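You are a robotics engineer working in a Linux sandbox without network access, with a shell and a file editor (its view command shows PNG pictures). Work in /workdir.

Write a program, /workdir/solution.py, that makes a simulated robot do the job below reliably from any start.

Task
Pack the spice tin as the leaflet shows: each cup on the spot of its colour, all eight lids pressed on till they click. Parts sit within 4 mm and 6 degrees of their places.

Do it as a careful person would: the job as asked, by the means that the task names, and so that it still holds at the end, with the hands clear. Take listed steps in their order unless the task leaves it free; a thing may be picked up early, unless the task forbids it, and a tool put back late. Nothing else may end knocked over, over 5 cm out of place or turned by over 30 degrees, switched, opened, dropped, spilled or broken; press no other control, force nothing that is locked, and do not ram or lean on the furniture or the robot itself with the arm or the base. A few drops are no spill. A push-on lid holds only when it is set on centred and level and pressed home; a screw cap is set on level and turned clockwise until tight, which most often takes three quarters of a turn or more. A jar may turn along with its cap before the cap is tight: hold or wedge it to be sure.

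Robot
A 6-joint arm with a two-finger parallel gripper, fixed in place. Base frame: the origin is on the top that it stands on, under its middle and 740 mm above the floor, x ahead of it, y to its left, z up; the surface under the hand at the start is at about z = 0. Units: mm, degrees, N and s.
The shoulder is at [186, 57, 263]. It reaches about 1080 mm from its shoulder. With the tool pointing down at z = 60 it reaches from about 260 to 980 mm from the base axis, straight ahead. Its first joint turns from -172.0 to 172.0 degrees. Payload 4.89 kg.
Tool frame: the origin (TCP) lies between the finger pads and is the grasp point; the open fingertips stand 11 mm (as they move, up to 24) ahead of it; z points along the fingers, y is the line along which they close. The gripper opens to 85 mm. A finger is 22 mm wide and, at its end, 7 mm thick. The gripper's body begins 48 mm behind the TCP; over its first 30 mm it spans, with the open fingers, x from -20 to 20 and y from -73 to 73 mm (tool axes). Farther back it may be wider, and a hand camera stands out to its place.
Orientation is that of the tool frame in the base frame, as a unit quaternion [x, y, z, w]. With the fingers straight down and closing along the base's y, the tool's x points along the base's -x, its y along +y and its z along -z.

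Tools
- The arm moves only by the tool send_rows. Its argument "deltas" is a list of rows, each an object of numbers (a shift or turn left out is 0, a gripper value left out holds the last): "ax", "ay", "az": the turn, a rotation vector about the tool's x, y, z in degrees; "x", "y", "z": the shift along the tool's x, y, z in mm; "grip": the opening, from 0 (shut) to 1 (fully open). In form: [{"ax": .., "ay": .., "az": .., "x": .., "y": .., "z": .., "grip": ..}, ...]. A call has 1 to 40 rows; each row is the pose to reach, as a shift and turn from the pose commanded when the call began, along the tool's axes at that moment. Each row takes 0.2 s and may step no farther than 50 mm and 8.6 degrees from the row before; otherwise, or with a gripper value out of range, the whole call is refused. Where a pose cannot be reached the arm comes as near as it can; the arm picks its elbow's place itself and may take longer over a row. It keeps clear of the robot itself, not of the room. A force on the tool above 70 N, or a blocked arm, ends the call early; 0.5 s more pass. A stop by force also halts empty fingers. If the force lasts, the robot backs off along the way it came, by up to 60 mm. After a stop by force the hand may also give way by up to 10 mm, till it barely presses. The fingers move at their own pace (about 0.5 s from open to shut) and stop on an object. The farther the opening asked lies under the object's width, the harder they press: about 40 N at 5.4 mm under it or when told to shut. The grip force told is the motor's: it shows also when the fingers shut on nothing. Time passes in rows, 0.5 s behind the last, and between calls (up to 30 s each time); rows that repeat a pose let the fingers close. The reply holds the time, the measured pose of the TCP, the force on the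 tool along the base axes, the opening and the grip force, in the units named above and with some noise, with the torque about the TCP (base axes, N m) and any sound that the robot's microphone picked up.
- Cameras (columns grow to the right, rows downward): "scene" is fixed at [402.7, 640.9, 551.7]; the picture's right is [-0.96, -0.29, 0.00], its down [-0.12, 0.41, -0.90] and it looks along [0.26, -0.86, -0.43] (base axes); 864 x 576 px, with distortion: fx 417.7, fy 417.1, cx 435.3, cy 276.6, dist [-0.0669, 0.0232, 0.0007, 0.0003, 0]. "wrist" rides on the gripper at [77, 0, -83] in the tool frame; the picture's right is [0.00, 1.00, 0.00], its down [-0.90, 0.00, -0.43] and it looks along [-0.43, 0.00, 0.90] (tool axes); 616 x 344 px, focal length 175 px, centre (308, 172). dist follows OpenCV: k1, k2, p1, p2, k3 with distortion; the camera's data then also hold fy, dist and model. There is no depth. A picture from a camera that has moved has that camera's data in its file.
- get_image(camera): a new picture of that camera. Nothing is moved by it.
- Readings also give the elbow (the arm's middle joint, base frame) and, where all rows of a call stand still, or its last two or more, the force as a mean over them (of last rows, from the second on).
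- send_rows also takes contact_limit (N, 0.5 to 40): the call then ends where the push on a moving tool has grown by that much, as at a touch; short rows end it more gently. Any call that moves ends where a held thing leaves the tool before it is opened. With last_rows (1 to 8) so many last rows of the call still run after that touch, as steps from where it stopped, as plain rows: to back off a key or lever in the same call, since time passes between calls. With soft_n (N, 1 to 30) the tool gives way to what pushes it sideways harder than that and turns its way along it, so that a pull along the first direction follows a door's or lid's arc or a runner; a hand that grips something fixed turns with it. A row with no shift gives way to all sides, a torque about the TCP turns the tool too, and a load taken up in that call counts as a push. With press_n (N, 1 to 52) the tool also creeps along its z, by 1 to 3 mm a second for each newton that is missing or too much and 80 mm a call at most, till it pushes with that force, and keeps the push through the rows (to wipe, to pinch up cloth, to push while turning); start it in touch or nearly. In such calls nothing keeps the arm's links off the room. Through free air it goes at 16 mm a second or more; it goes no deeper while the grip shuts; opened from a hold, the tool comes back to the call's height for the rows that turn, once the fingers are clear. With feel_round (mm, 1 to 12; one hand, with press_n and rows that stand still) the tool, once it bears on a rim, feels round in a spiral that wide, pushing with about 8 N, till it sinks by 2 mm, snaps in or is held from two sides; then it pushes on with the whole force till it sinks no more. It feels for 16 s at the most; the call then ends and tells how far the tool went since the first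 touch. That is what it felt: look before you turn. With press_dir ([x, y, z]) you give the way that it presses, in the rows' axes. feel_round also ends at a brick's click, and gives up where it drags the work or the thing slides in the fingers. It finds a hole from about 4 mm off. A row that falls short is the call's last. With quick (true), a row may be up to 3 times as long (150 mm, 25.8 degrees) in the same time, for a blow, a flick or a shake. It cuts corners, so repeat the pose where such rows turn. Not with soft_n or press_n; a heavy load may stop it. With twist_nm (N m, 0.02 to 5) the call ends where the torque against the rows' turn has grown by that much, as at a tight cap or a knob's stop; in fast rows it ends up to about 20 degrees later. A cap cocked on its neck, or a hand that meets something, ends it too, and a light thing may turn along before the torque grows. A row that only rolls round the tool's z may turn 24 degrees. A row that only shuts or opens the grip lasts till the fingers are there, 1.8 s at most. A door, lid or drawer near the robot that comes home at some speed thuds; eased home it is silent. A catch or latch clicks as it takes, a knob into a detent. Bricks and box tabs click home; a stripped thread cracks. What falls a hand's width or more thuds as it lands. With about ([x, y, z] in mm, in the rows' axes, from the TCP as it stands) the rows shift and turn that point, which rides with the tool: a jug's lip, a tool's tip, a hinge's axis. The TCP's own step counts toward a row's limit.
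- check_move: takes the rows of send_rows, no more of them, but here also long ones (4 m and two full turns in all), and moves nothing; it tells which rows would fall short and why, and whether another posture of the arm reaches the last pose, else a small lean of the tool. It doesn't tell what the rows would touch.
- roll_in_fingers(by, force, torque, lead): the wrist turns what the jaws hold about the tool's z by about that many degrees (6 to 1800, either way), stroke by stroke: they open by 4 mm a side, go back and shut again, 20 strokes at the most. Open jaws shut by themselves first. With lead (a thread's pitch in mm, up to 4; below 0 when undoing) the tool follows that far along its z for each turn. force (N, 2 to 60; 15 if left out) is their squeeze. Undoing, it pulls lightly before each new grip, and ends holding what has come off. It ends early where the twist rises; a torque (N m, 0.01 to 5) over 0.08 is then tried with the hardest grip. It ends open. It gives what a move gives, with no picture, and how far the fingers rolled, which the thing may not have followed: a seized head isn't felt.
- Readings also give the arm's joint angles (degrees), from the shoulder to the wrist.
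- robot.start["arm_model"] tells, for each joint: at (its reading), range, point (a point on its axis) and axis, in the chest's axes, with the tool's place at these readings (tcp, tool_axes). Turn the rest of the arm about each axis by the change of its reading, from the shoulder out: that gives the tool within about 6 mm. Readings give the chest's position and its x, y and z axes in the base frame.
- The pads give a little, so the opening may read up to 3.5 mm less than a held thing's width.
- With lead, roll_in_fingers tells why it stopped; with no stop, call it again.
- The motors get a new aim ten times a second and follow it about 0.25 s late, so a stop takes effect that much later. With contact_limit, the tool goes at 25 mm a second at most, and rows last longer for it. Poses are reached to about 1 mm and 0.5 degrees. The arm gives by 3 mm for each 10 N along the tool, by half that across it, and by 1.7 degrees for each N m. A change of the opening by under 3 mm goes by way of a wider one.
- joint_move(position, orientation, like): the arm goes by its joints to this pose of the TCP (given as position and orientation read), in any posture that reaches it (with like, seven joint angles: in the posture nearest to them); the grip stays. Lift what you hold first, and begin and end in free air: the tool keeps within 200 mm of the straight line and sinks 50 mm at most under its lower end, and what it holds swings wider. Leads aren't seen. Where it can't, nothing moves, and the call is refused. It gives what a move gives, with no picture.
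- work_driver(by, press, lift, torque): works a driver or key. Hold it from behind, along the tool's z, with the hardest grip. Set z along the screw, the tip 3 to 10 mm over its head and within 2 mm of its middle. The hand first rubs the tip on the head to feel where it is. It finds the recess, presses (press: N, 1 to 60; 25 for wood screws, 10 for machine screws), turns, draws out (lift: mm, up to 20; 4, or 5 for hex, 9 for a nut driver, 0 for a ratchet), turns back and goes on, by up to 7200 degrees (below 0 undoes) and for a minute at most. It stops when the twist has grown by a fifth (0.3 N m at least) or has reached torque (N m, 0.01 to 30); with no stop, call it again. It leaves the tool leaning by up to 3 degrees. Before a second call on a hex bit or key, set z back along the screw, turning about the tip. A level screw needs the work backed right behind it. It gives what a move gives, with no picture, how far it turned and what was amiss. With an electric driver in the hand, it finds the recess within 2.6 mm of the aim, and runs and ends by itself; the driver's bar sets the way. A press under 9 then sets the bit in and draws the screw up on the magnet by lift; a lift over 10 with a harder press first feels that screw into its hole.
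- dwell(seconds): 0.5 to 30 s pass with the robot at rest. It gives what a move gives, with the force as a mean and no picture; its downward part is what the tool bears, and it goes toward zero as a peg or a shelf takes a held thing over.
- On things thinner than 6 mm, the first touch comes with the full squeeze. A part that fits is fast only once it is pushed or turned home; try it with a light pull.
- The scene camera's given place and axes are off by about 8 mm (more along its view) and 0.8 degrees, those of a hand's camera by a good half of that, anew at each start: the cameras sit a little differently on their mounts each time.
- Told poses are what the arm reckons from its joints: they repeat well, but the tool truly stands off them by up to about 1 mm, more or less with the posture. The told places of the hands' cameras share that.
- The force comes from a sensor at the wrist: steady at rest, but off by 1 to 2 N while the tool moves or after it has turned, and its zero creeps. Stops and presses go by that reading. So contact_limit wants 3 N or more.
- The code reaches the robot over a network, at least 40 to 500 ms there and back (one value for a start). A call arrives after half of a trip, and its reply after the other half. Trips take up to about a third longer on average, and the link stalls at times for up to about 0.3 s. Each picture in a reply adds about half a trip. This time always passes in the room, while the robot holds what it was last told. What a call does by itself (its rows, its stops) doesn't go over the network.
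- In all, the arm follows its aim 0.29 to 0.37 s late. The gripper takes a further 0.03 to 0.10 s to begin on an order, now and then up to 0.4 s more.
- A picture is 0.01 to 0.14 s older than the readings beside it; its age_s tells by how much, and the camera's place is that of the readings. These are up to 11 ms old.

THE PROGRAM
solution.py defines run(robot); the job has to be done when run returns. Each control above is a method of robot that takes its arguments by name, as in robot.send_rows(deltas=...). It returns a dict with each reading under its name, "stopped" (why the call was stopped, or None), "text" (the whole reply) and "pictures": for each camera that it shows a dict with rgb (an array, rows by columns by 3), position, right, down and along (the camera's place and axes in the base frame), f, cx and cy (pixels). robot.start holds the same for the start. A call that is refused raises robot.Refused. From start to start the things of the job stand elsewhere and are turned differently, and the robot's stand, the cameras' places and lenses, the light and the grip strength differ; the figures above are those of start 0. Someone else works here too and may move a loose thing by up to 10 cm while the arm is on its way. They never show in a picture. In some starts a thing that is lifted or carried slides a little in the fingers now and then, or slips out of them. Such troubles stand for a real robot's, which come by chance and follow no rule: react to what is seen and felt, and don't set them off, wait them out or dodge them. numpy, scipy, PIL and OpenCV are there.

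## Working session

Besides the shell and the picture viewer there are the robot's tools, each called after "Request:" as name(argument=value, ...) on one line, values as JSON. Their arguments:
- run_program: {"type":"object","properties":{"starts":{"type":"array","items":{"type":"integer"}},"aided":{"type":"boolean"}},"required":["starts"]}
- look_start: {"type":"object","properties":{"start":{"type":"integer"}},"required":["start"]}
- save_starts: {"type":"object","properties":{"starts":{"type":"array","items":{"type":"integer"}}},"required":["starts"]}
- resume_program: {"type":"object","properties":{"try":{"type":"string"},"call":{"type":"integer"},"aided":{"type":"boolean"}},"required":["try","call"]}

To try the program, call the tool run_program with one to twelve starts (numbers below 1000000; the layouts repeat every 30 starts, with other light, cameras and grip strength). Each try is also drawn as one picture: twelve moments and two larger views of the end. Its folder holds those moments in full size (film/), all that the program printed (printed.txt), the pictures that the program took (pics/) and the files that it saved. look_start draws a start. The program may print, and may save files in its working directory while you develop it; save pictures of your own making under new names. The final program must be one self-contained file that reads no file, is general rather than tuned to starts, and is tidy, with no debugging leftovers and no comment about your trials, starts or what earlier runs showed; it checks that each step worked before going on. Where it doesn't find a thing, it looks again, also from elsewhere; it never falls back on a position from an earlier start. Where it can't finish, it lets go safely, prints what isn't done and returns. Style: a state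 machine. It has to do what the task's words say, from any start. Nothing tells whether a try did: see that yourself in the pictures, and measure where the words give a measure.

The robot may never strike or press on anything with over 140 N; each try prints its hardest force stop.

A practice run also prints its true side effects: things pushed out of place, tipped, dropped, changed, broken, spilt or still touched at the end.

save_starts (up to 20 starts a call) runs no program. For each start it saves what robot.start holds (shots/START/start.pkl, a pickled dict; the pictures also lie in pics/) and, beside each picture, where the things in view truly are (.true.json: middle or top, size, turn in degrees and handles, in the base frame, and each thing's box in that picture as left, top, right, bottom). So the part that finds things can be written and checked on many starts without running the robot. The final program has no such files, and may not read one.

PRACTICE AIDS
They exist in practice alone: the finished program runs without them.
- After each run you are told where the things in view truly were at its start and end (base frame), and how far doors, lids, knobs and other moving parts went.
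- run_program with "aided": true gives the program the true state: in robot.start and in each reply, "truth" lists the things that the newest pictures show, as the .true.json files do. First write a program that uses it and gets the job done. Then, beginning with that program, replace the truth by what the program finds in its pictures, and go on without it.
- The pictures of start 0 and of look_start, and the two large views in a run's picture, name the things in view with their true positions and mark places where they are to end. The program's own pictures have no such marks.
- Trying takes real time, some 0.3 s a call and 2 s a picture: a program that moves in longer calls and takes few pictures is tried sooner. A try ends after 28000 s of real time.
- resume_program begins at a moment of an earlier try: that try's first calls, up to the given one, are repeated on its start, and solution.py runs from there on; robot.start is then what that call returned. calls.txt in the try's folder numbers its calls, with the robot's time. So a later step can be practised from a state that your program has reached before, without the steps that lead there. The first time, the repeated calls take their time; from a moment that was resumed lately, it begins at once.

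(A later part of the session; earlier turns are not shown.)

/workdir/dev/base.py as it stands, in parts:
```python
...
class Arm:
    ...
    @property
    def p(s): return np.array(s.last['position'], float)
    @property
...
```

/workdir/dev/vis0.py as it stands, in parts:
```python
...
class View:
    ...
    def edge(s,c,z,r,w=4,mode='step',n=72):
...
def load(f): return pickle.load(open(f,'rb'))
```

Request:
run_program(starts=[1,2,4,5,6,7,8,10], aided=true)

```text
start 1: the program ran to its end; ended at 45 s after 27 calls; force stops 0; side effects: none; picture: runs/007_start1/film.png
truly, at the start (base frame, mm): spice tin middle [699.0, -24.0, 42.0], turned 179.0 degrees; white spice cup middle [1042.0, -97.0, 30.0], turned 179.0 degrees; yellow spice cup middle [865.0, -3.0, 30.0], turned 179.0 degrees; red spice cup middle [1047.0, 83.0, 30.0], turned 179.0 degrees; green spice cup middle [952.0, -95.0, 30.0], turned 179.0 degrees; black spice cup middle [1045.0, -7.0, 30.0], turned 179.0 degrees; blue spice cup middle [955.0, -5.0, 30.0], turned 179.0 degrees; orange spice cup middle [862.0, -93.0, 30.0], turned 179.0 degrees; small clear lid middle [973.0, 137.0, 22.0], turned 179.0 degrees; small clear lid middle [883.0, 140.0, 22.0], turned 179.0 degrees; small clear lid middle [793.0, 142.0, 22.0], turned 179.0 degrees; small clear lid middle [703.0, 144.0, 22.0], turned 179.0 degrees; small clear lid middle [613.0, 146.0, 22.0], turned 179.0 degrees; small clear lid middle [523.0, 148.0, 22.0], turned 179.0 degrees; small clear lid middle [433.0, 150.0, 22.0], turned 179.0 degrees; large window lid middle [449.0, -18.0, 31.0], turned 179.0 degrees
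truly, at the end (base frame, mm): spice tin middle [699.0, -24.0, 42.0], turned 179.0 degrees; white spice cup middle [1042.0, -97.0, 30.0], turned 179.0 degrees; yellow spice cup middle [865.0, -3.0, 30.0], turned 179.0 degrees; red spice cup middle [1047.0, 83.0, 30.0], turned 179.0 degrees; green spice cup middle [952.0, -95.0, 30.0], turned 179.0 degrees; black spice cup middle [1045.0, -7.0, 30.0], turned 179.0 degrees; blue spice cup middle [955.0, -5.0, 30.0], turned 179.0 degrees; orange spice cup middle [862.0, -93.0, 30.0], turned 179.0 degrees; small clear lid middle [973.0, 137.0, 22.0], turned 179.0 degrees; small clear lid middle [883.0, 140.0, 22.0], turned 179.0 degrees; small clear lid middle [793.0, 142.0, 22.0], turned 179.0 degrees; small clear lid middle [703.0, 144.0, 22.0], turned 179.0 degrees; small clear lid middle [613.0, 146.0, 22.0], turned 179.0 degrees; small clear lid middle [523.0, 148.0, 22.0], turned 179.0 degrees; small clear lid middle [433.0, 150.0, 22.0], turned 179.0 degrees; large window lid middle [449.0, -18.0, 31.0], turned 179.0 degrees

start 2: the program ran to its end; ended at 37 s after 27 calls; force stops 0; side effects: none; picture: runs/007_start2/film.png
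truly, at the start (base frame, mm): spice tin middle [700.0, -35.0, 42.0], turned -180.0 degrees; white spice cup middle [1045.0, -100.0, 30.0], turned -180.0 degrees; yellow spice cup middle [865.0, -10.0, 30.0], turned -180.0 degrees; red spice cup middle [1045.0, 80.0, 30.0], turned -180.0 degrees; green spice cup middle [955.0, -100.0, 30.0], turned -180.0 degrees; black spice cup middle [1045.0, -10.0, 30.0], turned -180.0 degrees; blue spice cup middle [955.0, -10.0, 30.0], turned -180.0 degrees; orange spice cup middle [865.0, -100.0, 30.0], turned -180.0 degrees; small clear lid middle [970.0, 133.0, 22.0], turned -180.0 degrees; small clear lid middle [880.0, 133.0, 22.0], turned -180.0 degrees; small clear lid middle [790.0, 133.0, 22.0], turned -180.0 degrees; small clear lid middle [700.0, 133.0, 22.0], turned -180.0 degrees; small clear lid middle [610.0, 133.0, 22.0], turned -180.0 degrees; small clear lid middle [520.0, 133.0, 22.0], turned -180.0 degrees; small clear lid middle [430.0, 133.0, 22.0], turned -180.0 degrees; large window lid middle [450.0, -35.0, 31.0], turned 180.0 degrees
truly, at the end (base frame, mm): spice tin middle [700.0, -35.0, 42.0], turned -180.0 degrees; white spice cup middle [1045.0, -100.0, 30.0], turned -180.0 degrees; yellow spice cup middle [865.0, -10.0, 30.0], turned -180.0 degrees; red spice cup middle [1045.0, 80.0, 30.0], turned -180.0 degrees; green spice cup middle [955.0, -100.0, 30.0], turned -180.0 degrees; black spice cup middle [1045.0, -10.0, 30.0], turned -180.0 degrees; blue spice cup middle [955.0, -10.0, 30.0], turned -180.0 degrees; orange spice cup middle [865.0, -100.0, 30.0], turned -180.0 degrees; small clear lid middle [970.0, 133.0, 22.0], turned -180.0 degrees; small clear lid middle [880.0, 133.0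, 22.0], turned -180.0 degrees; small clear lid middle [790.0, 133.0, 22.0], turned -180.0 degrees; small clear lid middle [700.0, 133.0, 22.0], turned -180.0 degrees; small clear lid middle [610.0, 133.0, 22.0], turned -180.0 degrees; small clear lid middle [520.0, 133.0, 22.0], turned -180.0 degrees; small clear lid middle [430.0, 133.0, 22.0], turned -180.0 degrees; large window lid middle [450.0, -35.0, 31.0], turned 180.0 degrees

start 4: the program ran to its end; ended at 38 s after 27 calls; force stops 0; side effects: none; picture: runs/007_start4/film.png
truly, at the start (base frame, mm): spice tin middle [700.0, -35.0, 42.0], turned -180.0 degrees; white spice cup middle [1045.0, -100.0, 30.0], turned -180.0 degrees; yellow spice cup middle [865.0, -10.0, 30.0], turned -180.0 degrees; red spice cup middle [1045.0, 80.0, 30.0], turned -180.0 degrees; green spice cup middle [955.0, -100.0, 30.0], turned -180.0 degrees; black spice cup middle [1045.0, -10.0, 30.0], turned -180.0 degrees; blue spice cup middle [955.0, -10.0, 30.0], turned -180.0 degrees; orange spice cup middle [865.0, -100.0, 30.0], turned -180.0 degrees; small clear lid middle [970.0, 133.0, 22.0], turned -180.0 degrees; small clear lid middle [880.0, 133.0, 22.0], turned -180.0 degrees; small clear lid middle [790.0, 133.0, 22.0], turned -180.0 degrees; small clear lid middle [700.0, 133.0, 22.0], turned -180.0 degrees; small clear lid middle [610.0, 133.0, 22.0], turned -180.0 degrees; small clear lid middle [520.0, 133.0, 22.0], turned -180.0 degrees; small clear lid middle [430.0, 133.0, 22.0], turned -180.0 degrees; large window lid middle [450.0, -35.0, 31.0], turned 180.0 degrees
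truly, at the end (base frame, mm): spice tin middle [700.0, -35.0, 42.0], turned -180.0 degrees; white spice cup middle [1045.0, -100.0, 30.0], turned -180.0 degrees; yellow spice cup middle [865.0, -10.0, 30.0], turned -180.0 degrees; red spice cup middle [1045.0, 80.0, 30.0], turned -180.0 degrees; green spice cup middle [955.0, -100.0, 30.0], turned -180.0 degrees; black spice cup middle [1045.0, -10.0, 30.0], turned -180.0 degrees; blue spice cup middle [955.0, -10.0, 30.0], turned -180.0 degrees; orange spice cup middle [865.0, -100.0, 30.0], turned -180.0 degrees; small clear lid middle [970.0, 133.0, 22.0], turned -180.0 degrees; small clear lid middle [880.0, 133.0, 22.0], turned -180.0 degrees; small clear lid middle [790.0, 133.0, 22.0], turned -180.0 degrees; small clear lid middle [700.0, 133.0, 22.0], turned -180.0 degrees; small clear lid middle [610.0, 133.0, 22.0], turned -180.0 degrees; small clear lid middle [520.0, 133.0, 22.0], turned -180.0 degrees; small clear lid middle [430.0, 133.0, 22.0], turned -180.0 degrees; large window lid middle [450.0, -35.0, 31.0], turned 180.0 degrees

start 5: the program ran to its end; ended at 37 s after 27 calls; force stops 0; side effects: none; picture: runs/007_start5/film.png
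truly, at the start (base frame, mm): spice tin middle [703.0, -26.0, 42.0], turned -180.0 degrees; white spice cup middle [1048.0, -90.0, 30.0], turned -180.0 degrees; yellow spice cup middle [868.0, -1.0, 30.0], turned -180.0 degrees; red spice cup middle [1048.0, 90.0, 30.0], turned -180.0 degrees; green spice cup middle [958.0, -91.0, 30.0], turned -180.0 degrees; black spice cup middle [1048.0, 0.0, 30.0], turned -180.0 degrees; blue spice cup middle [958.0, -1.0, 30.0], turned -180.0 degrees; orange spice cup middle [868.0, -91.0, 30.0], turned -180.0 degrees; small clear lid middle [972.0, 143.0, 22.0], turned -180.0 degrees; small clear lid middle [882.0, 142.0, 22.0], turned -180.0 degrees; small clear lid middle [792.0, 142.0, 22.0], turned -180.0 degrees; small clear lid middle [702.0, 142.0, 22.0], turned -180.0 degrees; small clear lid middle [613.0, 142.0, 22.0], turned -180.0 degrees; small clear lid middle [523.0, 141.0, 22.0], turned -180.0 degrees; small clear lid middle [433.0, 141.0, 22.0], turned -180.0 degrees; large window lid middle [453.0, -27.0, 31.0], turned -180.0 degrees
truly, at the end (base frame, mm): spice tin middle [703.0, -26.0, 42.0], turned -180.0 degrees; white spice cup middle [1048.0, -90.0, 30.0], turned -180.0 degrees; yellow spice cup middle [868.0, -1.0, 30.0], turned -180.0 degrees; red spice cup middle [1048.0, 90.0, 30.0], turned -180.0 degrees; green spice cup middle [958.0, -91.0, 30.0], turned -180.0 degrees; black spice cup middle [1048.0, 0.0, 30.0], turned -180.0 degrees; blue spice cup middle [958.0, -1.0, 30.0], turned -180.0 degrees; orange spice cup middle [868.0, -91.0, 30.0], turned -180.0 degrees; small clear lid middle [972.0, 143.0, 22.0], turned -180.0 degrees; small clear lid middle [882.0, 142.0, 22.0],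 turned -180.0 degrees; small clear lid middle [792.0, 142.0, 22.0], turned -180.0 degrees; small clear lid middle [702.0, 142.0, 22.0], turned -180.0 degrees; small clear lid middle [613.0, 142.0, 22.0], turned -180.0 degrees; small clear lid middle [523.0, 141.0, 22.0], turned -180.0 degrees; small clear lid middle [433.0, 141.0, 22.0], turned -180.0 degrees; large window lid middle [453.0, -27.0, 31.0], turned -180.0 degrees

start 6: the program ran to its end; ended at 46 s after 27 calls; force stops 0; side effects: none; picture: runs/007_start6/film.png
truly, at the start (base frame, mm): spice tin middle [702.0, -17.0, 42.0], turned 179.0 degrees; white spice cup middle [1046.0, -88.0, 30.0], turned 179.0 degrees; yellow spice cup middle [867.0, 5.0, 30.0], turned 179.0 degrees; red spice cup middle [1049.0, 92.0, 30.0], turned 179.0 degrees; green spice cup middle [956.0, -86.0, 30.0], turned 179.0 degrees; black spice cup middle [1047.0, 2.0, 30.0], turned 179.0 degrees; blue spice cup middle [957.0, 4.0, 30.0], turned 179.0 degrees; orange spice cup middle [866.0, -85.0, 30.0], turned 179.0 degrees; small clear lid middle [975.0, 146.0, 22.0], turned 179.0 degrees; small clear lid middle [885.0, 148.0, 22.0], turned 179.0 degrees; small clear lid middle [795.0, 149.0, 22.0], turned 179.0 degrees; small clear lid middle [705.0, 151.0, 22.0], turned 179.0 degrees; small clear lid middle [615.0, 152.0, 22.0], turned 179.0 degrees; small clear lid middle [525.0, 153.0, 22.0], turned 179.0 degrees; small clear lid middle [435.0, 155.0, 22.0], turned 179.0 degrees; large window lid middle [452.0, -14.0, 31.0], turned 179.0 degrees
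truly, at the end (base frame, mm): spice tin middle [702.0, -17.0, 42.0], turned 179.0 degrees; white spice cup middle [1046.0, -88.0, 30.0], turned 179.0 degrees; yellow spice cup middle [867.0, 5.0, 30.0], turned 179.0 degrees; red spice cup middle [1049.0, 92.0, 30.0], turned 179.0 degrees; green spice cup middle [956.0, -86.0, 30.0], turned 179.0 degrees; black spice cup middle [1047.0, 2.0, 30.0], turned 179.0 degrees; blue spice cup middle [957.0, 4.0, 30.0], turned 179.0 degrees; orange spice cup middle [866.0, -85.0, 30.0], turned 179.0 degrees; small clear lid middle [975.0, 146.0, 22.0], turned 179.0 degrees; small clear lid middle [885.0, 148.0, 22.0], turned 179.0 degrees; small clear lid middle [795.0, 149.0, 22.0], turned 179.0 degrees; small clear lid middle [705.0, 151.0, 22.0], turned 179.0 degrees; small clear lid middle [615.0, 152.0, 22.0], turned 179.0 degrees; small clear lid middle [525.0, 153.0, 22.0], turned 179.0 degrees; small clear lid middle [435.0, 155.0, 22.0], turned 179.0 degrees; large window lid middle [452.0, -14.0, 31.0], turned 179.0 degrees

start 7: the program ran to its end; ended at 38 s after 27 calls; force stops 0; side effects: none; picture: runs/007_start7/film.png
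truly, at the start (base frame, mm): spice tin middle [699.0, -19.0, 42.0], turned -179.0 degrees; white spice cup middle [1045.0, -80.0, 30.0], turned -179.0 degrees; yellow spice cup middle [863.0, 8.0, 30.0], turned -179.0 degrees; red spice cup middle [1042.0, 100.0, 30.0], turned -179.0 degrees; green spice cup middle [955.0, -81.0, 30.0], turned -179.0 degrees; black spice cup middle [1043.0, 10.0, 30.0], turned -179.0 degrees; blue spice cup middle [953.0, 9.0, 30.0], turned -179.0 degrees; orange spice cup middle [865.0, -82.0, 30.0], turned -179.0 degrees; small clear lid middle [967.0, 152.0, 22.0], turned -179.0 degrees; small clear lid middle [877.0, 151.0, 22.0], turned -179.0 degrees; small clear lid middle [787.0, 150.0, 22.0], turned -179.0 degrees; small clear lid middle [697.0, 149.0, 22.0], turned -179.0 degrees; small clear lid middle [607.0, 147.0, 22.0], turned -179.0 degrees; small clear lid middle [517.0, 146.0, 22.0], turned -179.0 degrees; small clear lid middle [427.0, 145.0, 22.0], turned -179.0 degrees; large window lid middle [449.0, -23.0, 31.0], turned -179.0 degrees
truly, at the end (base frame, mm): spice tin middle [699.0, -19.0, 42.0], turned -179.0 degrees; white spice cup middle [1045.0, -80.0, 30.0], turned -179.0 degrees; yellow spice cup middle [863.0, 8.0, 30.0], turned -179.0 degrees; red spice cup middle [1042.0, 100.0, 30.0], turned -179.0 degrees; green spice cup middle [955.0, -81.0, 30.0], turned -179.0 degrees; black spice cup middle [1043.0, 10.0, 30.0], turned -179.0 degrees; blue spice cup middle [953.0, 9.0, 30.0], turned -179.0 degrees; orange spice cup middle [865.0, -82.0, 30.0], turned -179.0 degrees; small clear lid middle [967.0, 152.0, 22.0], turned -179.0 degrees; small clear lid middle [877.0, 151.0, 22.0],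 turned -179.0 degrees; small clear lid middle [787.0, 150.0, 22.0], turned -179.0 degrees; small clear lid middle [697.0, 149.0, 22.0], turned -179.0 degrees; small clear lid middle [607.0, 147.0, 22.0], turned -179.0 degrees; small clear lid middle [517.0, 146.0, 22.0], turned -179.0 degrees; small clear lid middle [427.0, 145.0, 22.0], turned -179.0 degrees; large window lid middle [449.0, -23.0, 31.0], turned -179.0 degrees

start 8: the program ran to its end; ended at 38 s after 27 calls; force stops 0; side effects: none; picture: runs/007_start8/film.png
truly, at the start (base frame, mm): spice tin middle [702.0, -29.0, 42.0], turned -178.0 degrees; white spice cup middle [1050.0, -79.0, 30.0], turned -178.0 degrees; yellow spice cup middle [866.0, 3.0, 30.0], turned -178.0 degrees; red spice cup middle [1042.0, 100.0, 30.0], turned -178.0 degrees; green spice cup middle [960.0, -83.0, 30.0], turned -178.0 degrees; black spice cup middle [1046.0, 10.0, 30.0], turned -178.0 degrees; blue spice cup middle [956.0, 7.0, 30.0], turned -178.0 degrees; orange spice cup middle [870.0, -87.0, 30.0], turned -178.0 degrees; small clear lid middle [965.0, 150.0, 22.0], turned -178.0 degrees; small clear lid middle [875.0, 146.0, 22.0], turned -178.0 degrees; small clear lid middle [785.0, 143.0, 22.0], turned -178.0 degrees; small clear lid middle [695.0, 139.0, 22.0], turned -178.0 degrees; small clear lid middle [605.0, 135.0, 22.0], turned -178.0 degrees; small clear lid middle [515.0, 131.0, 22.0], turned -178.0 degrees; small clear lid middle [425.0, 128.0, 22.0], turned -178.0 degrees; large window lid middle [452.0, -39.0, 31.0], turned -178.0 degrees
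truly, at the end (base frame, mm): spice tin middle [702.0, -29.0, 42.0], turned -178.0 degrees; white spice cup middle [1050.0, -79.0, 30.0], turned -178.0 degrees; yellow spice cup middle [866.0, 3.0, 30.0], turned -178.0 degrees; red spice cup middle [1042.0, 100.0, 30.0], turned -178.0 degrees; green spice cup middle [960.0, -83.0, 30.0], turned -178.0 degrees; black spice cup middle [1046.0, 10.0, 30.0], turned -178.0 degrees; blue spice cup middle [956.0, 7.0, 30.0], turned -178.0 degrees; orange spice cup middle [870.0, -87.0, 30.0], turned -178.0 degrees; small clear lid middle [965.0, 150.0, 22.0], turned -178.0 degrees; small clear lid middle [875.0, 146.0, 22.0], turned -178.0 degrees; small clear lid middle [785.0, 143.0, 22.0], turned -178.0 degrees; small clear lid middle [695.0, 139.0, 22.0], turned -178.0 degrees; small clear lid middle [605.0, 135.0, 22.0], turned -178.0 degrees; small clear lid middle [515.0, 131.0, 22.0], turned -178.0 degrees; small clear lid middle [425.0, 128.0, 22.0], turned -178.0 degrees; large window lid middle [452.0, -39.0, 31.0], turned -178.0 degrees

start 10: the program ran to its end; ended at 47 s after 27 calls; force stops 0; side effects: none; picture: runs/007_start10/film.png
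truly, at the start (base frame, mm): spice tin middle [703.0, -28.0, 42.0], turned 178.0 degrees; white spice cup middle [1046.0, -105.0, 30.0], turned 178.0 degrees; yellow spice cup middle [869.0, -8.0, 30.0], turned 178.0 degrees; red spice cup middle [1052.0, 75.0, 30.0], turned 178.0 degrees; green spice cup middle [956.0, -101.0, 30.0], turned 178.0 degrees; black spice cup middle [1049.0, -15.0, 30.0], turned 178.0 degrees; blue spice cup middle [959.0, -11.0, 30.0], turned 178.0 degrees; orange spice cup middle [866.0, -98.0, 30.0], turned 178.0 degrees; small clear lid middle [979.0, 131.0, 22.0], turned 178.0 degrees; small clear lid middle [889.0, 134.0, 22.0], turned 178.0 degrees; small clear lid middle [799.0, 137.0, 22.0], turned 178.0 degrees; small clear lid middle [709.0, 140.0, 22.0], turned 178.0 degrees; small clear lid middle [619.0, 143.0, 22.0], turned 178.0 degrees; small clear lid middle [529.0, 146.0, 22.0], turned 178.0 degrees; small clear lid middle [439.0, 149.0, 22.0], turned 178.0 degrees; large window lid middle [454.0, -19.0, 31.0], turned 178.0 degrees
truly, at the end (base frame, mm): spice tin middle [703.0, -28.0, 42.0], turned 178.0 degrees; white spice cup middle [1046.0, -105.0, 30.0], turned 178.0 degrees; yellow spice cup middle [869.0, -8.0, 30.0], turned 178.0 degrees; red spice cup middle [1052.0, 75.0, 30.0], turned 178.0 degrees; green spice cup middle [956.0, -101.0, 30.0], turned 178.0 degrees; black spice cup middle [1049.0, -15.0, 30.0], turned 178.0 degrees; blue spice cup middle [959.0, -11.0, 30.0], turned 178.0 degrees; orange spice cup middle [866.0, -98.0, 30.0], turned 178.0 degrees; small clear lid middle [979.0, 131.0, 22.0], turned 178.0 degrees; small clear lid middle [889.0, 134.0, 22.0], turned 178.0 degrees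; small clear lid middle [799.0, 137.0, 22.0], turned 178.0 degrees; small clear lid middle [709.0, 140.0, 22.0], turned 178.0 degrees; small clear lid middle [619.0, 143.0, 22.0], turned 178.0 degrees; small clear lid middle [529.0, 146.0, 22.0], turned 178.0 degrees; small clear lid middle [439.0, 149.0, 22.0], turned 178.0 degrees; large window lid middle [454.0, -19.0, 31.0], turned 178.0 degrees
```

```bash
cd /workdir; cat > dev/p1_shapes.py <<'E'
"""Pack the spice tin as its leaflet shows.

The hand's camera finds the parts by their round edges. The job runs as a state machine: each part
is located, grasped, carried, lined up, seated, let go and then checked in a new picture.
Units are mm, degrees and N; places are in the robot's base frame.
"""
import itertools
import math
from dataclasses import dataclass, field, replace

import cv2
import numpy as np
from scipy.ndimage import gaussian_filter1d, maximum_filter
from scipy.optimize import least_squares, linear_sum_assignment
from scipy.spatial import ConvexHull
from scipy.spatial.transform import Rotation

UP = np.array([0.0, 0.0, 1.0])
LEAFLET_ORDER = ("white", "green", "red", "yellow", "orange", "blue", "black")


# ---------------------------------------------------------------------------------------------
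# Shapes
# ---------------------------------------------------------------------------------------------

@dataclass(frozen=True)
class Ring:
    """A round edge of a part, placed from the part's reference point."""
    radius: float
    height: float
    look: str  # "line": thin and bright; "step": any change of colour; "pale": paler inside
    offset: tuple = (0.0, 0.0)
    count: int = 64


@dataclass(frozen=True)
class Kind:
    """A kind of loose part. Its reference point is the middle of its top."""
    name: str
    rings: tuple
    height: float
    radius: float
    columns: tuple  # (radius, depth under the top) of the upright cylinders that enclose it
    width: float  # where it is gripped
    reach_down: float  # how far under its top the fingertips go
    seat: float  # height of its top over the tin's floor, when it is home


CUP = Kind("cup", (Ring(28.1, 0.0, "line"),),
           height=36.4, radius=29.2, columns=((29.2, 0.0),), width=58.0, reach_down=15.0, seat=35.8)
LID = Kind("small lid", (Ring(7.85, 0.0, "step", count=32), Ring(29.4, -14.0, "pale")),
           height=20.0, radius=29.5, columns=((8.0, 0.0), (29.5, 14.0)), width=15.5, reach_down=12.0,
           seat=51.0)
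COVER = Kind("large lid",
             (Ring(14.7, 0.0, "step", count=32), Ring(77.55, -20.8, "step"), Ring(98.75, -20.8, "step")),
             height=35.5, radius=102.0, columns=((15.0, 0.0), (102.0, 20.5)), width=30.0, reach_down=15.0,
             seat=81.0)

# The tin's reference point is the middle of its floor. Spot 0 is the middle one.
TIN_RIM = Ring(95.9, 55.5, "line", count=120)
TIN_RADIUS, TIN_INNER_RADIUS, TIN_FLOOR = 98.0, 94.5, 4.7
SPOT_PITCH, SPOT_RADIUS, WELL_DEPTH = 62.3, 21.75, 6.0
SPOTS = tuple(Ring(SPOT_RADIUS, 0.0, "step", offset, 40) for offset in [(0.0, 0.0)] + [
    (SPOT_PITCH * math.cos(k * math.pi / 3), SPOT_PITCH * math.sin(k * math.pi / 3)) for k in range(6)])
CUP_FOOT_RADIUS = 24.5

FULL_OPENING = 85.0


def turn_z(degrees):
    return Rotation.from_euler("z", degrees, degrees=True).as_matrix()


def turn_by(vector):
    return Rotation.from_rotvec(vector, degrees=True).as_matrix()


def circle(centre, radius, count=24):
    angles = np.arange(count) * (2 * math.pi / count)
    return np.asarray(centre) + radius * np.c_[np.cos(angles), np.sin(angles), np.zeros(count)]


def flat_distance(a, b):
    return math.hypot(a[0] - b[0], a[1] - b[1])


@dataclass(frozen=True)
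class Pose:
    point: np.ndarray
    axes: np.ndarray = field(default_factory=lambda: np.eye(3))

    def outward(self, local):
        return self.point + np.asarray(local) @ self.axes.T

    def inward(self, points):
        return (np.asarray(points) - self.point) @ self.axes

    def nudged(self, change):
        """Shifted by change[:3] and turned about its point by change[3:]."""
        return Pose(self.point + change[:3], turn_by(change[3:]) @ self.axes)

    def raised(self, rise):
        return Pose(self.point + rise * UP, self.axes)

    @property
    def tilt(self):
        return math.degrees(math.acos(min(1.0, self.axes[2, 2])))


def fingertip(opening):
    """How far the fingertips stand ahead of the TCP; the fingers swing on links 57.5 mm long."""
    return math.sqrt(57.5 ** 2 - (opening / 2 - 5.5) ** 2) - 33.0


def finger_boxes(opening):
    """Boxes (x range, y range, z range; tool frame) that enclose the fingers and the palm."""
    half, tip = opening / 2, fingertip(opening)
    side = [((-11, 11), (half, half + 8), (tip - 38, tip)),
            ((-8, 8), (half, half + 14), (tip - 38, tip - 18)),
            ((-14, 14), (half, half + 22), (tip - 52, tip - 38)),
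            ((-20, 20), (half - 6, half + 32), (tip - 75, tip - 48))]
    other = [(x, (-y[1], -y[0]), z) for x, y, z in side]
    return side + other + [((-20, 20), (-38, 38), (-90, -62)), ((-38, 38), (-38, 38), (-130, -84))]
E
cat > dev/p2_vision.py <<'E'


# ---------------------------------------------------------------------------------------------
# Pictures and round edges
# ---------------------------------------------------------------------------------------------

class Picture:
    """A picture of the hand's camera, with a mask of the pixels that show the room."""

    def __init__(self, data, mount, tool, opening):
        self.rgb = np.asarray(data["rgb"], np.float32)[..., :3]
        self.f = float(data["f"])
        self.middle = np.array([data["cx"], data["cy"]], float) - 0.5
        self.told = Pose(np.array(data["position"], float), np.c_[data["right"], data["down"], data["along"]])
        self.tool = tool
        self.remount(mount)
        self.clear = np.zeros(self.rgb.shape[:2], np.uint8)
        self.clear[2:-2, 2:-2] = 1
        for box in finger_boxes(opening):
            self.hide(tool.outward(list(itertools.product(*box))))

    def remount(self, mount):
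        """Correct the told camera pose by a shift and a turn along the camera's own axes."""
        self.camera = Pose(self.told.outward(mount[:3]), self.told.axes @ turn_by(mount[3:]))

    def project(self, points):
        seen = self.camera.inward(points)
        return self.middle + self.f * seen[..., :2] / np.maximum(seen[..., 2:], 1.0)

    def outline(self, points):
        """The mask of the convex hull of these points."""
        mask = np.zeros_like(self.clear)
        corners = np.clip(self.project(points), -4000, 4000).round().astype(np.int32)
        cv2.fillConvexPoly(mask, cv2.convexHull(corners), 1)
        return mask

    def hide(self, points):
        self.clear = self.clear & (1 - cv2.dilate(self.outline(points), np.ones((3, 3), np.uint8)))

    def masked(self, hidden=(), within=None):
        """A copy in which solids (each a set of points) are hidden, and all outside `within`."""
        twin = object.__new__(Picture)
        twin.__dict__.update(self.__dict__)
        for solid in hidden:
            twin.hide(solid)
        if within is not None:
            twin.clear = twin.clear & cv2.erode(self.outline(within), np.ones((5, 5), np.uint8))
        return twin

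    def sample(self, pixels):
        """Colours at an array (rows, columns, 2) of pixels."""
        return cv2.remap(self.rgb, pixels.astype(np.float32), None, cv2.INTER_CUBIC,
                         borderMode=cv2.BORDER_REPLICATE)

    def shows(self, pixels):
        rows, columns = self.clear.shape
        index = np.clip(np.rint(pixels), 0, (columns - 1, rows - 1)).astype(int)
        return self.clear[index[..., 1], index[..., 0]] > 0

    def colour(self, points):
        """The median colour at those points that are in view, or None if they are few."""
        pixels = self.project(points)
        pixels = pixels[self.shows(pixels)]
        return np.median(self.sample(pixels[None])[0], axis=0) if len(pixels) >= 0.3 * len(points) else None

    def grain(self, point):
        """The size of a pixel at this point."""
        return max(self.camera.inward(point)[2], 1.0) / self.f


def ring_points(rings):
    """Points on the rings and their outward directions (part frame), and the ring of each."""
    outward = np.vstack([circle((0, 0, 0), 1.0, ring.count) for ring in rings])
    owner = np.repeat(np.arange(len(rings)), [ring.count for ring in rings])
    centres = np.array([(*ring.offset, ring.height) for ring in rings])[owner]
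    return centres + outward * np.array([ring.radius for ring in rings])[owner, None], outward, owner


def edge_strength(profiles, look, pitch):
    """How much each place along colour profiles (running outward) looks like the edge."""
    if look == "line":
        pale = (profiles.min(axis=2) + profiles.mean(axis=2)) / 2
        return -gaussian_filter1d(pale, 1.0 / pitch, axis=1, order=2, mode="nearest") / pitch ** 2
    slope = gaussian_filter1d(profiles, 0.7 / pitch, axis=1, order=1, mode="nearest") / pitch
    if look == "pale":
        return -2.0 * slope[..., 2]
    return np.linalg.norm(slope, axis=2)


@dataclass
class Edges:
    """Edge pixels found beside a part's rings, with the ring points that they belong to."""
    local: np.ndarray
    pixels: np.ndarray
    normals: np.ndarray
    owner: np.ndarray
    in_view: np.ndarray  # for each ring, how many of its points could be looked at

    def misses(self, picture, pose):
        return np.sum((picture.project(pose.outward(self.local)) - self.pixels) * self.normals, axis=1)


def find_edges(picture, rings, pose, reach):
    """Look across each ring, up to `reach` pixels either way, for its edge."""
    pitch, weakest = 0.25, 5.0
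    local, outward, owner = ring_points(rings)
    pixels = picture.project(pose.outward(local))
    along = picture.project(pose.outward(local + 0.1 * np.cross(UP, outward))) - pixels
    normals = np.c_[along[:, 1], -along[:, 0]] / (np.linalg.norm(along, axis=1)[:, None] + 1e-9)
    normals *= np.sign(np.sum(normals * (picture.project(pose.outward(local + outward)) - pixels), axis=1))[:, None]
    steps = np.arange(-reach - 3, reach + 3.01, pitch)
    lines = pixels[:, None] + normals[:, None] * steps[:, None]
    in_view = picture.shows(lines[:, np.abs(steps) <= 2]).all(axis=1)
    profiles = picture.sample(lines)
    strength = np.zeros(lines.shape[:2])
    for k, ring in enumerate(rings):
        strength[owner == k] = edge_strength(profiles[owner == k], ring.look, pitch)
    peaks = (strength >= np.roll(strength, 1, 1)) & (strength > np.roll(strength, -1, 1)) & (strength > weakest)
    peaks &= (np.abs(steps) <= reach) & picture.shows(lines)
    best = np.argmax(peaks * np.sqrt(np.abs(strength)) * np.exp(-0.5 * (steps / reach) ** 2), axis=1)
    rows = np.flatnonzero(in_view & peaks.any(axis=1))
    before, at, after = (strength[rows, best[rows] + k] for k in (-1, 0, 1))
    shift = steps[best[rows]] + pitch * 0.5 * (before - after) / np.minimum(before - 2 * at + after, -1e-6)
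    return Edges(local[rows], pixels[rows] + normals[rows] * shift[:, None], normals[rows], owner[rows],
                 np.bincount(owner[in_view], minlength=len(rings)))


@dataclass
class Fit:
    pose: Pose
    support: np.ndarray  # for each ring, the share of its points in view that lie on an edge
    in_view: np.ndarray  # for each ring, the share of its points that are in view


def fit_rings(picture, rings, guess, slack, reaches=(4.0, 2.5, 1.5)):
    """The pose near `guess` that puts the rings on their edges.

    `slack` tells how far the pose may be from the guess: three shifts and three turns.
    """
    slack = np.maximum(np.asarray(slack, float), 1e-4)
    change = np.zeros(6)
    for reach in reaches:
        edges = find_edges(picture, rings, guess.nudged(change), reach)
        if len(edges.local) < 8:
            break
        for softness in (reach / 2, reach / 4, 0.35):
            misses = edges.misses(picture, guess.nudged(change))
            slopes = np.column_stack([edges.misses(picture, guess.nudged(change + 0.01 * unit)) - misses
                                      for unit in np.eye(6)]) / 0.01
            weighted = slopes.T / (1 + (misses / softness) ** 2)
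            change -= np.linalg.solve(weighted @ slopes + np.diag(slack ** -2), weighted @ misses + change / slack ** 2)
    pose = guess.nudged(change)
    edges = find_edges(picture, rings, pose, 3.0)
    hits = np.bincount(edges.owner[np.abs(edges.misses(picture, pose)) < 0.9], minlength=len(rings))
    return Fit(pose, hits / np.maximum(edges.in_view, 6), edges.in_view / [ring.count for ring in rings])


def search_rings(picture, rings, centre, span, least=0.25, most=12):
    """Places within `span` of `centre`, at its height, where level rings are outlined; best first."""
    cell = float(np.clip(0.8 * (picture.camera.point[2] - centre[2]) / picture.f, 0.6, 1.6))
    inner = int(span / cell)
    total = 0.0
    for ring in rings:
        band = max(1.2 * cell, 0.025 * ring.radius) + (0.8 if ring.look == "line" else 0.0)
        pad = int((ring.radius + band) / cell) + 2
        line = np.arange(-inner - pad, inner + pad + 1) * cell
        x, y = np.meshgrid(line, line)
        pixels = picture.project(np.dstack([x, y, np.full_like(x, ring.height)]) + centre)
        plan = cv2.GaussianBlur(picture.sample(pixels), (0, 0), 0.8)
        seen = picture.shows(pixels).astype(np.float32)
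        gx, gy = (cv2.Sobel(plan, cv2.CV_32F, *order, scale=1 / 8) for order in ((1, 0), (0, 1)))
        cosine, sine = (gx * gx - gy * gy).sum(axis=2), 2 * (gx * gy).sum(axis=2)
        gain = seen / ((gx * gx + gy * gy).sum(axis=2) + (12.0 if ring.look == "pale" else 60.0))
        x, y = np.meshgrid(*[np.arange(-pad, pad + 1) * cell] * 2)
        hoop = (np.abs(np.hypot(x, y) - ring.radius) <= band).astype(np.float32)
        hoop /= hoop.sum()
        angle = 2 * np.arctan2(y, x).astype(np.float32)
        score = (cv2.filter2D(cosine * gain, -1, hoop * np.cos(angle))
                 + cv2.filter2D(sine * gain, -1, hoop * np.sin(angle)))
        total = total + (score / np.maximum(cv2.filter2D(seen, -1, hoop), 0.6))[pad:-pad, pad:-pad] / len(rings)
    rows, columns = np.nonzero((total == maximum_filter(total, int(16 / cell))) & (total > least))
    order = np.argsort(-total[rows, columns])[:most]
    return [centre + cell * np.array([columns[k] - inner, rows[k] - inner, 0.0]) for k in order]
E
cat > dev/load.py <<'E'
import pickle,glob,sys,time,os
_src=''.join(open(f).read() for f in sorted(glob.glob('/workdir/dev/p[0-9]_*.py')))
exec(compile(_src,'/workdir/dev/all.py','exec'))
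open('/workdir/dev/all.py','w').write(_src)
np.set_printoptions(precision=2,suppress=True,linewidth=170)
def ld(f,mount=np.zeros(6)):
    o=pickle.load(open(f,'rb')); s=o['state']
    p=Picture(o['pictures']['wrist'],mount,Pose(np.array(s['position']),Rotation.from_quat(s['orientation']).as_matrix()),s['gripper_width'])
    T=o.get('truth'); p.truth=T['things'] if isinstance(T,dict) else T
    return p
def draw(p,items=(),sc=2,mask=True):
    im=cv2.resize(p.rgb.clip(0,255).astype(np.uint8),None,fx=sc,fy=sc,interpolation=cv2.INTER_CUBIC)
    if mask:
        m=cv2.resize(p.clear,None,fx=sc,fy=sc,interpolation=cv2.INTER_NEAREST)
        cv2.drawContours(im,cv2.findContours(m,cv2.RETR_LIST,cv2.CHAIN_APPROX_NONE)[0],-1,(255,0,255),1)
    for rings,pose in items:
        for u in p.project(pose.outward(ring_points(rings)[0])):
            cv2.circle(im,tuple(np.rint((u+.5)*sc-.5).astype(int).clip(-9999,9999).tolist()),1,(0,255,0),-1)
    return im
def show(ims,cols=2):
    while len(ims)%cols: ims.append(ims[0]*0)
    cv2.imwrite('/workdir/m.png',np.vstack([np.hstack(ims[i:i+cols]) for i in range(0,len(ims),cols)])[...,::-1])
E
cat > dev/t1.py <<'E'
exec(open('dev/load.py').read())
m=np.load('dev/corr0.npy')
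ps=[ld(f,m) for f in ['runs/005_start0/black_h.pkl','runs/006_start0/l0_h.pkl','runs/006_start0/big_u.pkl']]+[ld('runs/007_start5/c9.pkl')]
show([draw(p,sc=1.3) for p in ps])
E
python3 dev/t1.py
```

```text
(no output)
```

View /workdir/m.png

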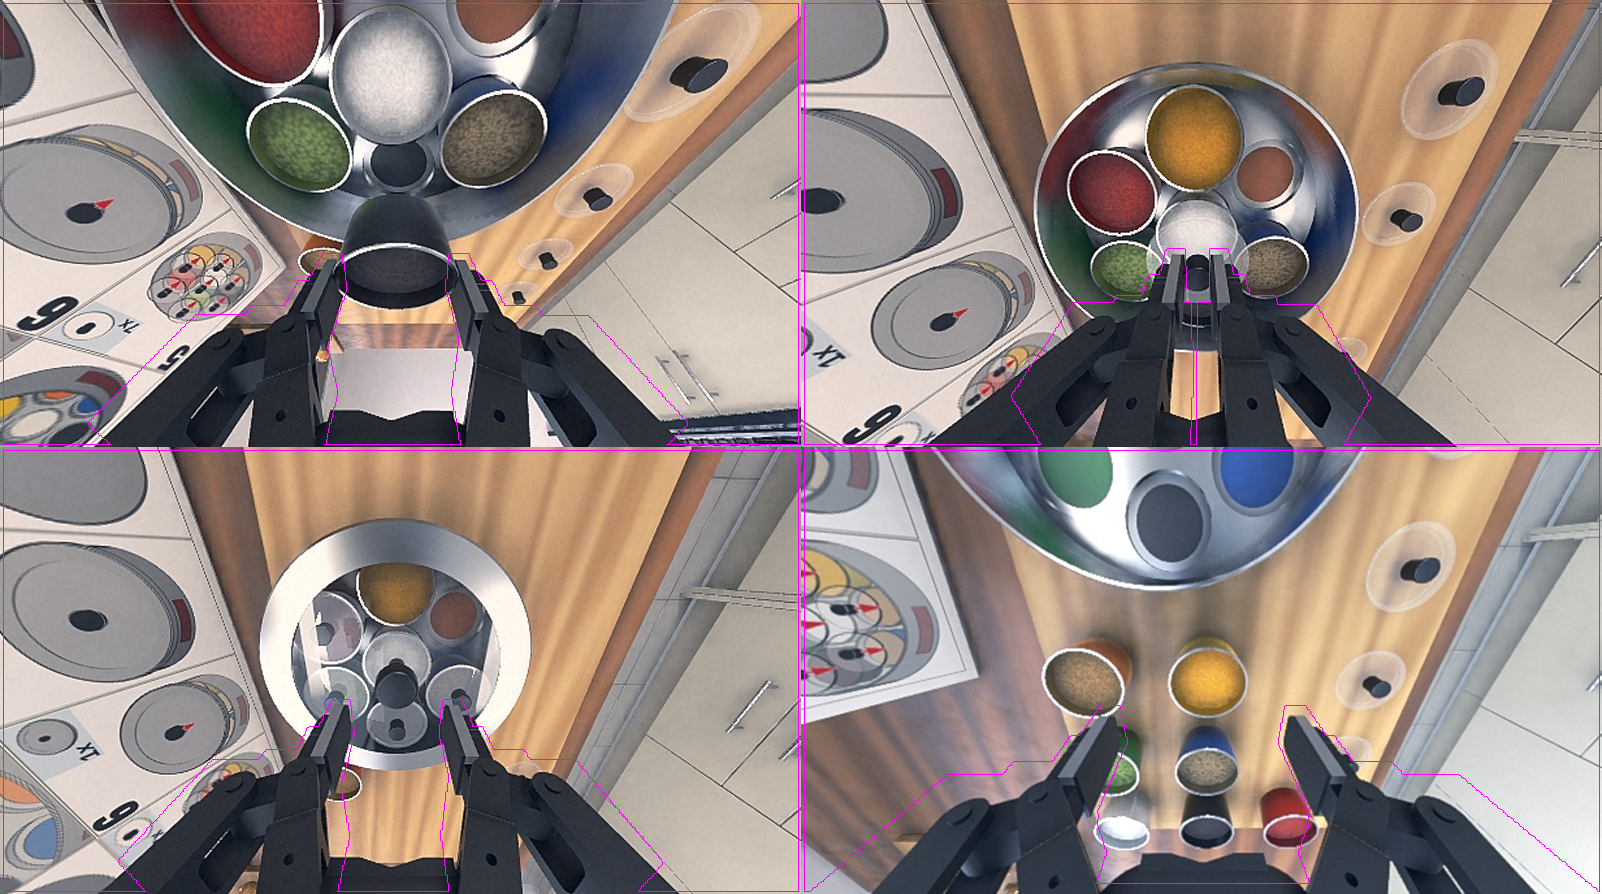

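```bash
cd /workdir; python3 - <<'E'
s=open('dev/p1_shapes.py').read()
s=s.replace("""            ((-14, 14), (half, half + 22), (tip - 52, tip - 38)),
            ((-20, 20), (half - 6, half + 32), (tip - 75, tip - 48))]""","""            ((-13, 13), (half, half + 22), (tip - 52, tip - 39)),
            ((-15, 15), (half + 2, half + 34), (tip - 85, tip - 49))]""")
s=s.replace("((-20, 20), (-38, 38), (-90, -62)), ((-38, 38), (-38, 38), (-130, -84))","((-20, 20), (-38, 38), (-90, -56)), ((-38, 38), (-38, 38), (-130, -72))")
open('dev/p1_shapes.py','w').write(s)
E
cat > dev/p3_find.py <<'E'


# ---------------------------------------------------------------------------------------------
# Finding the tin and the parts
# ---------------------------------------------------------------------------------------------

def cup_solid(pose):
    return pose.outward(np.vstack([circle((0, 0, 0), CUP.radius), circle((0, 0, -CUP.height), CUP_FOOT_RADIUS)]))


def spot_place(tin, spot, height=0.0):
    return tin.outward((*SPOTS[spot].offset, height))


def floor_view(picture, tin, solids=()):
    """The picture, masked so that only the tin's free floor shows."""
    return picture.masked(solids, within=circle(tin.point + TIN_RIM.height * UP, TIN_INNER_RADIUS, 48))


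def find_rim(picture, near, span, lift=0.1):
    """The middle of the tin's floor, from its rim; `lift` is how unsure its height is."""
    best = None
    for place in search_rings(picture, (TIN_RIM,), near, span, least=0.12, most=3):
        fit = fit_rings(picture, (TIN_RIM,), Pose(place), (9, 9, lift, 0, 0, 0), (6.0, 3.0, 1.5))
        if fit.support[0] > 0.65 and fit.in_view[0] > 0.3 and (best is None or fit.support[0] > best.support[0]):
            best = fit
    return best and best.pose.point


def find_spots(picture, middle, solids=()):
    """The tin's pose with its six outer spots in place, its turn known but for sixths of a circle."""
    view = floor_view(picture, Pose(middle), solids)

    def outlined(turn):
        pose = Pose(middle, turn_z(turn))
        edges = find_edges(view, SPOTS[1:], pose, 2.0)
        return len(edges.local)

    guess = Pose(middle, turn_z(max(range(-30, 30, 2), key=outlined)))
    return fit_rings(view, SPOTS, guess, (3, 3, 3, 0, 0, 5))


def calibrate(pictures, tins):
    """Fit the camera's mount and the tin's pose to pictures of the empty tin from several sides.

    `tins` holds the tin's pose as each picture alone gives it. Returns the mount, the tin's pose
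    and the largest mean miss of a picture in pixels.
    """
    start = Pose(np.mean([tin.point for tin in tins], axis=0), tins[0].axes)
    tins = [Pose(tin.point, start.axes) for tin in tins]
    expected = np.array([5, 5, 5, 0.6, 0.6, 0.6, 50, 50, 50, 50])

    def tin_of(values):
        return start.nudged(np.r_[values[6:9], 0, 0, values[9]])

    def misses(values, found):
        tin = tin_of(values)
        for picture in pictures:
            picture.remount(values[:6])
        return [np.concatenate([edges.misses(picture, tin) for edges in pair])
                for picture, pair in zip(pictures, found)]

    values = np.zeros(10)
    for reach, softness in ((3.0, 2.0), (2.0, 0.5), (1.5, 0.4)):
        found = [(find_edges(floor_view(picture, tin), SPOTS, tin, reach), find_edges(picture, (TIN_RIM,), tin, reach))
                 for picture, tin in zip(pictures, tins)]
        values = least_squares(lambda v: np.concatenate(misses(v, found) + [v / expected]), values,
                               loss="soft_l1" if reach > 2 else "cauchy", f_scale=softness).x
        worst = max(np.median(np.abs(miss)) if len(miss) else math.inf for miss in misses(values, found))
        tins = [tin_of(values)] * len(pictures)
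    return values[:6], tins[0], worst
E
cat > dev/t2.py <<'E'
exec(open('dev/load.py').read())
for s in [1,2,4,5,6,7,8,10]:
    ps=[ld(f'runs/007_start{s}/c{k}.pkl') for k in range(13)]
    tt=[t for t in ps[1].truth if t['name']=='spice tin'][0]
    t0=time.time()
    mid=find_rim(ps[0],np.array([650,0,10.]),400,15)
    f=find_spots(ps[0],mid)
    print(s,'coarse',mid,f.pose.point,f.support,'%.1fs'%(time.time()-t0))
    tins=[]
    for p in ps[1:6]:
        m=find_rim(p,f.pose.point,30,8); g=find_spots(p,m); tins.append(g.pose)
    mount,tin,worst=calibrate(ps[1:6],tins)
    print('  mount',mount,'tin',tin.point,'yaw %.2f'%Rotation.from_matrix(tin.axes).as_rotvec(degrees=True)[2],'true',tt['centre'],tt['yaw'],'worst %.2f'%worst,'%.1fs'%(time.time()-t0))
    pickle.dump((mount,tin.point,tin.axes),open(f'dev/cal{s}.pkl','wb'))
E
python3 dev/t2.py
```

```text
1 coarse [456.56 -20.95 -21.5 ] [455.71 -22.92 -20.97] [0.2  0.23 0.17 0.   0.   0.17 0.42] 0.4sTraceback (most recent call last):
  File "/workdir/dev/t2.py", line 11, in <module>
    m=find_rim(p,f.pose.point,30,8); g=find_spots(p,m); tins.append(g.pose)
                                       ~~~~~~~~~~^^^^^
  File "/workdir/dev/all.py", line 338, in find_spots
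    view = floor_view(picture, Pose(middle), solids)
  File "/workdir/dev/all.py", line 323, in floor_view
    return picture.masked(solids, within=circle(tin.point + TIN_RIM.height * UP, TIN_INNER_RADIUS, 48))
                                                ~~~~~~~~~~^~~~~~~~~~~~~~~~~~~~~
TypeError: unsupported operand type(s) for +: 'NoneType' and 'float'
```

```bash
cd /workdir; python3 - <<'E'
s=open('dev/p3_find.py').read()
a=s.index('def find_rim'); b=s.index('def find_spots')
s=s[:a]+'''def find_rims(picture, near, span, lift=0.1):
    """Places for the middle of the tin's floor, from its rim; `lift` is how unsure its height is."""
    fits = [fit_rings(picture, (TIN_RIM,), Pose(place), (9, 9, lift, 0, 0, 0), (6.0, 3.0, 1.5))
            for place in search_rings(picture, (TIN_RIM,), near, span, least=0.12, most=4)]
    return [fit.pose.point for fit in sorted(fits, key=lambda fit: -fit.support[0])
            if fit.support[0] > 0.6 and fit.in_view[0] > 0.3]


'''+s[b:]
s=s.replace('''def calibrate(''','''def find_empty_tin(picture, near, span):
    """The pose of a rim with its spots inside, or None."""
    for middle in find_rims(picture, near, span, lift=10.0):
        fit = find_spots(picture, middle)
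        if np.sum((fit.support > 0.6) & (fit.in_view > 0.4)) >= 4:
            return fit.pose
    return None


def calibrate(''')
open('dev/p3_find.py','w').write(s)
E
cat > dev/t2.py <<'E'
exec(open('dev/load.py').read())
for s in [1,2,4,5,6,7,8,10]:
    ps=[ld(f'runs/007_start{s}/c{k}.pkl') for k in range(13)]
    tt=[t for t in ps[1].truth if t['name']=='spice tin'][0]
    t0=time.time()
    f=find_empty_tin(ps[0],np.array([650,0,10.]),400)
    print(s,'coarse',f.point,'%.1fs'%(time.time()-t0))
    tins=[find_empty_tin(p,f.point,30) for p in ps[1:6]]
    mount,tin,worst=calibrate(ps[1:6],tins)
    print('  mount',mount,'tin',tin.point,'yaw %.2f'%Rotation.from_matrix(tin.axes).as_rotvec(degrees=True)[2],'true',tt['centre'],tt['yaw'],'worst %.2f'%worst,'%.1fs'%(time.time()-t0))
    pickle.dump((mount,tin.point,tin.axes),open(f'dev/cal{s}.pkl','wb'))
E
python3 dev/t2.py
```

```text
1 coarse [704.4  -26.56  19.65] 0.5s
  mount [ 1.21 -6.13 -0.76 -0.11  0.19 -0.07] tin [698.79 -24.52  16.86] yaw -1.13 true [699.0, -24.0, 42.0] 179.0 worst 0.17 1.6s
2 coarse [699.44 -43.39  18.12] 0.5s
  mount [ 4.17 -2.31  0.61 -0.3   0.69 -0.32] tin [700.25 -35.28  16.73] yaw 0.50 true [700.0, -35.0, 42.0] -180.0 worst 0.24 1.4s
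4 coarse [707.57 -32.19   5.09] 0.4s
  mount [ -3.07  -1.3  -12.31   0.08   0.08   0.07] tin [700.   -34.8   16.69] yaw 0.08 true [700.0, -35.0, 42.0] -180.0 worst 0.28 1.5s
5 coarse [704.97 -27.63  20.91] 0.4s
  mount [-0.05 -1.28  2.6   0.17  0.02  0.4 ] tin [702.82 -26.34  17.08] yaw -0.10 true [703.0, -26.0, 42.0] -180.0 worst 0.16 1.6s
6 coarse [702.53 -17.99  12.71] 0.4s
  mount [ 1.76  1.2  -2.49 -0.14 -0.11  0.05] tin [702.92 -17.16  17.65] yaw -1.08 true [702.0, -17.0, 42.0] 179.0 worst 0.27 1.6s
7 coarse [705.53 -21.84  15.38] 0.3s
  mount [ 1.92 -6.32 -4.55 -0.27  0.07 -0.12] tin [699.28 -19.54  17.36] yaw 0.87 true [699.0, -19.0, 42.0] -179.0 worst 0.18 1.1s
8 coarse [707.51 -28.14  12.4 ] 0.4s
  mount [-1.95 -2.38 -6.2  -0.03  0.19 -0.77] tin [702.63 -29.44  17.42] yaw 2.58 true [702.0, -29.0, 42.0] -178.0 worst 0.26 1.8s
10 coarse [691.9  -21.89  26.24] 0.6sTraceback (most recent call last):
  File "/workdir/dev/t2.py", line 9, in <module>
    mount,tin,worst=calibrate(ps[1:6],tins)
                    ~~~~~~~~~^^^^^^^^^^^^^^
  File "/workdir/dev/all.py", line 362, in calibrate
    start = Pose(np.mean([tin.point for tin in tins], axis=0), tins[0].axes)
                          ^^^^^^^^^
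AttributeError: 'NoneType' object has no attribute 'point'
```

```bash
cd /workdir; cat > dev/t3.py <<'E'
exec(open('dev/load.py').read())
s=10
ps=[ld(f'runs/007_start{s}/c{k}.pkl') for k in range(13)]
f=find_empty_tin(ps[0],np.array([650,0,10.]),400)
ims=[]
for p in ps[1:6]:
    c=search_rings(p,(TIN_RIM,),f.point,30,least=0.05,most=4)
    fits=[fit_rings(p,(TIN_RIM,),Pose(x),(9,9,10,0,0,0),(6,3,1.5)) for x in c]
    print([(x,g.pose.point,g.support) for x,g in zip(c,fits)][:2])
    ims.append(draw(p,[((TIN_RIM,),g.pose) for g in fits[:1]],sc=1))
show(ims[:4])
E
python3 dev/t3.py
```

```text
[(array([691.9 , -24.25,  26.24]), array([692.69, -24.03,  25.91]), array([0.96])), (array([705.28, -43.94,  26.24]), array([705.95, -44.19,  26.73]), array([0.15]))]
[(array([699.77, -39.2 ,  26.24]), array([699.97, -38.45,  25.69]), array([0.95])), (array([692.68,  -9.3 ,  26.24]), array([693.04,  -7.77,  25.8 ]), array([0.18]))]
[(array([706.82, -15.61,  26.24]), array([706.91, -16.69,  25.97]), array([0.95])), (array([691.11, -31.31,  26.24]), array([690.83, -33.04,  25.94]), array([0.19]))]
[(array([670.19, -29.12,  26.24]), array([669.55, -28.13,  26.87]), array([0.25])), (array([685.87, -31.54,  26.24]), array([685.87, -30.01,  25.16]), array([0.33]))]
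[(array([694.61, -22.79,  26.24]), array([697.06, -23.92,  30.14]), array([0.97])), (array([721.69, -51.68,  26.24]), array([722.54, -52.62,  27.35]), array([0.08]))]
```

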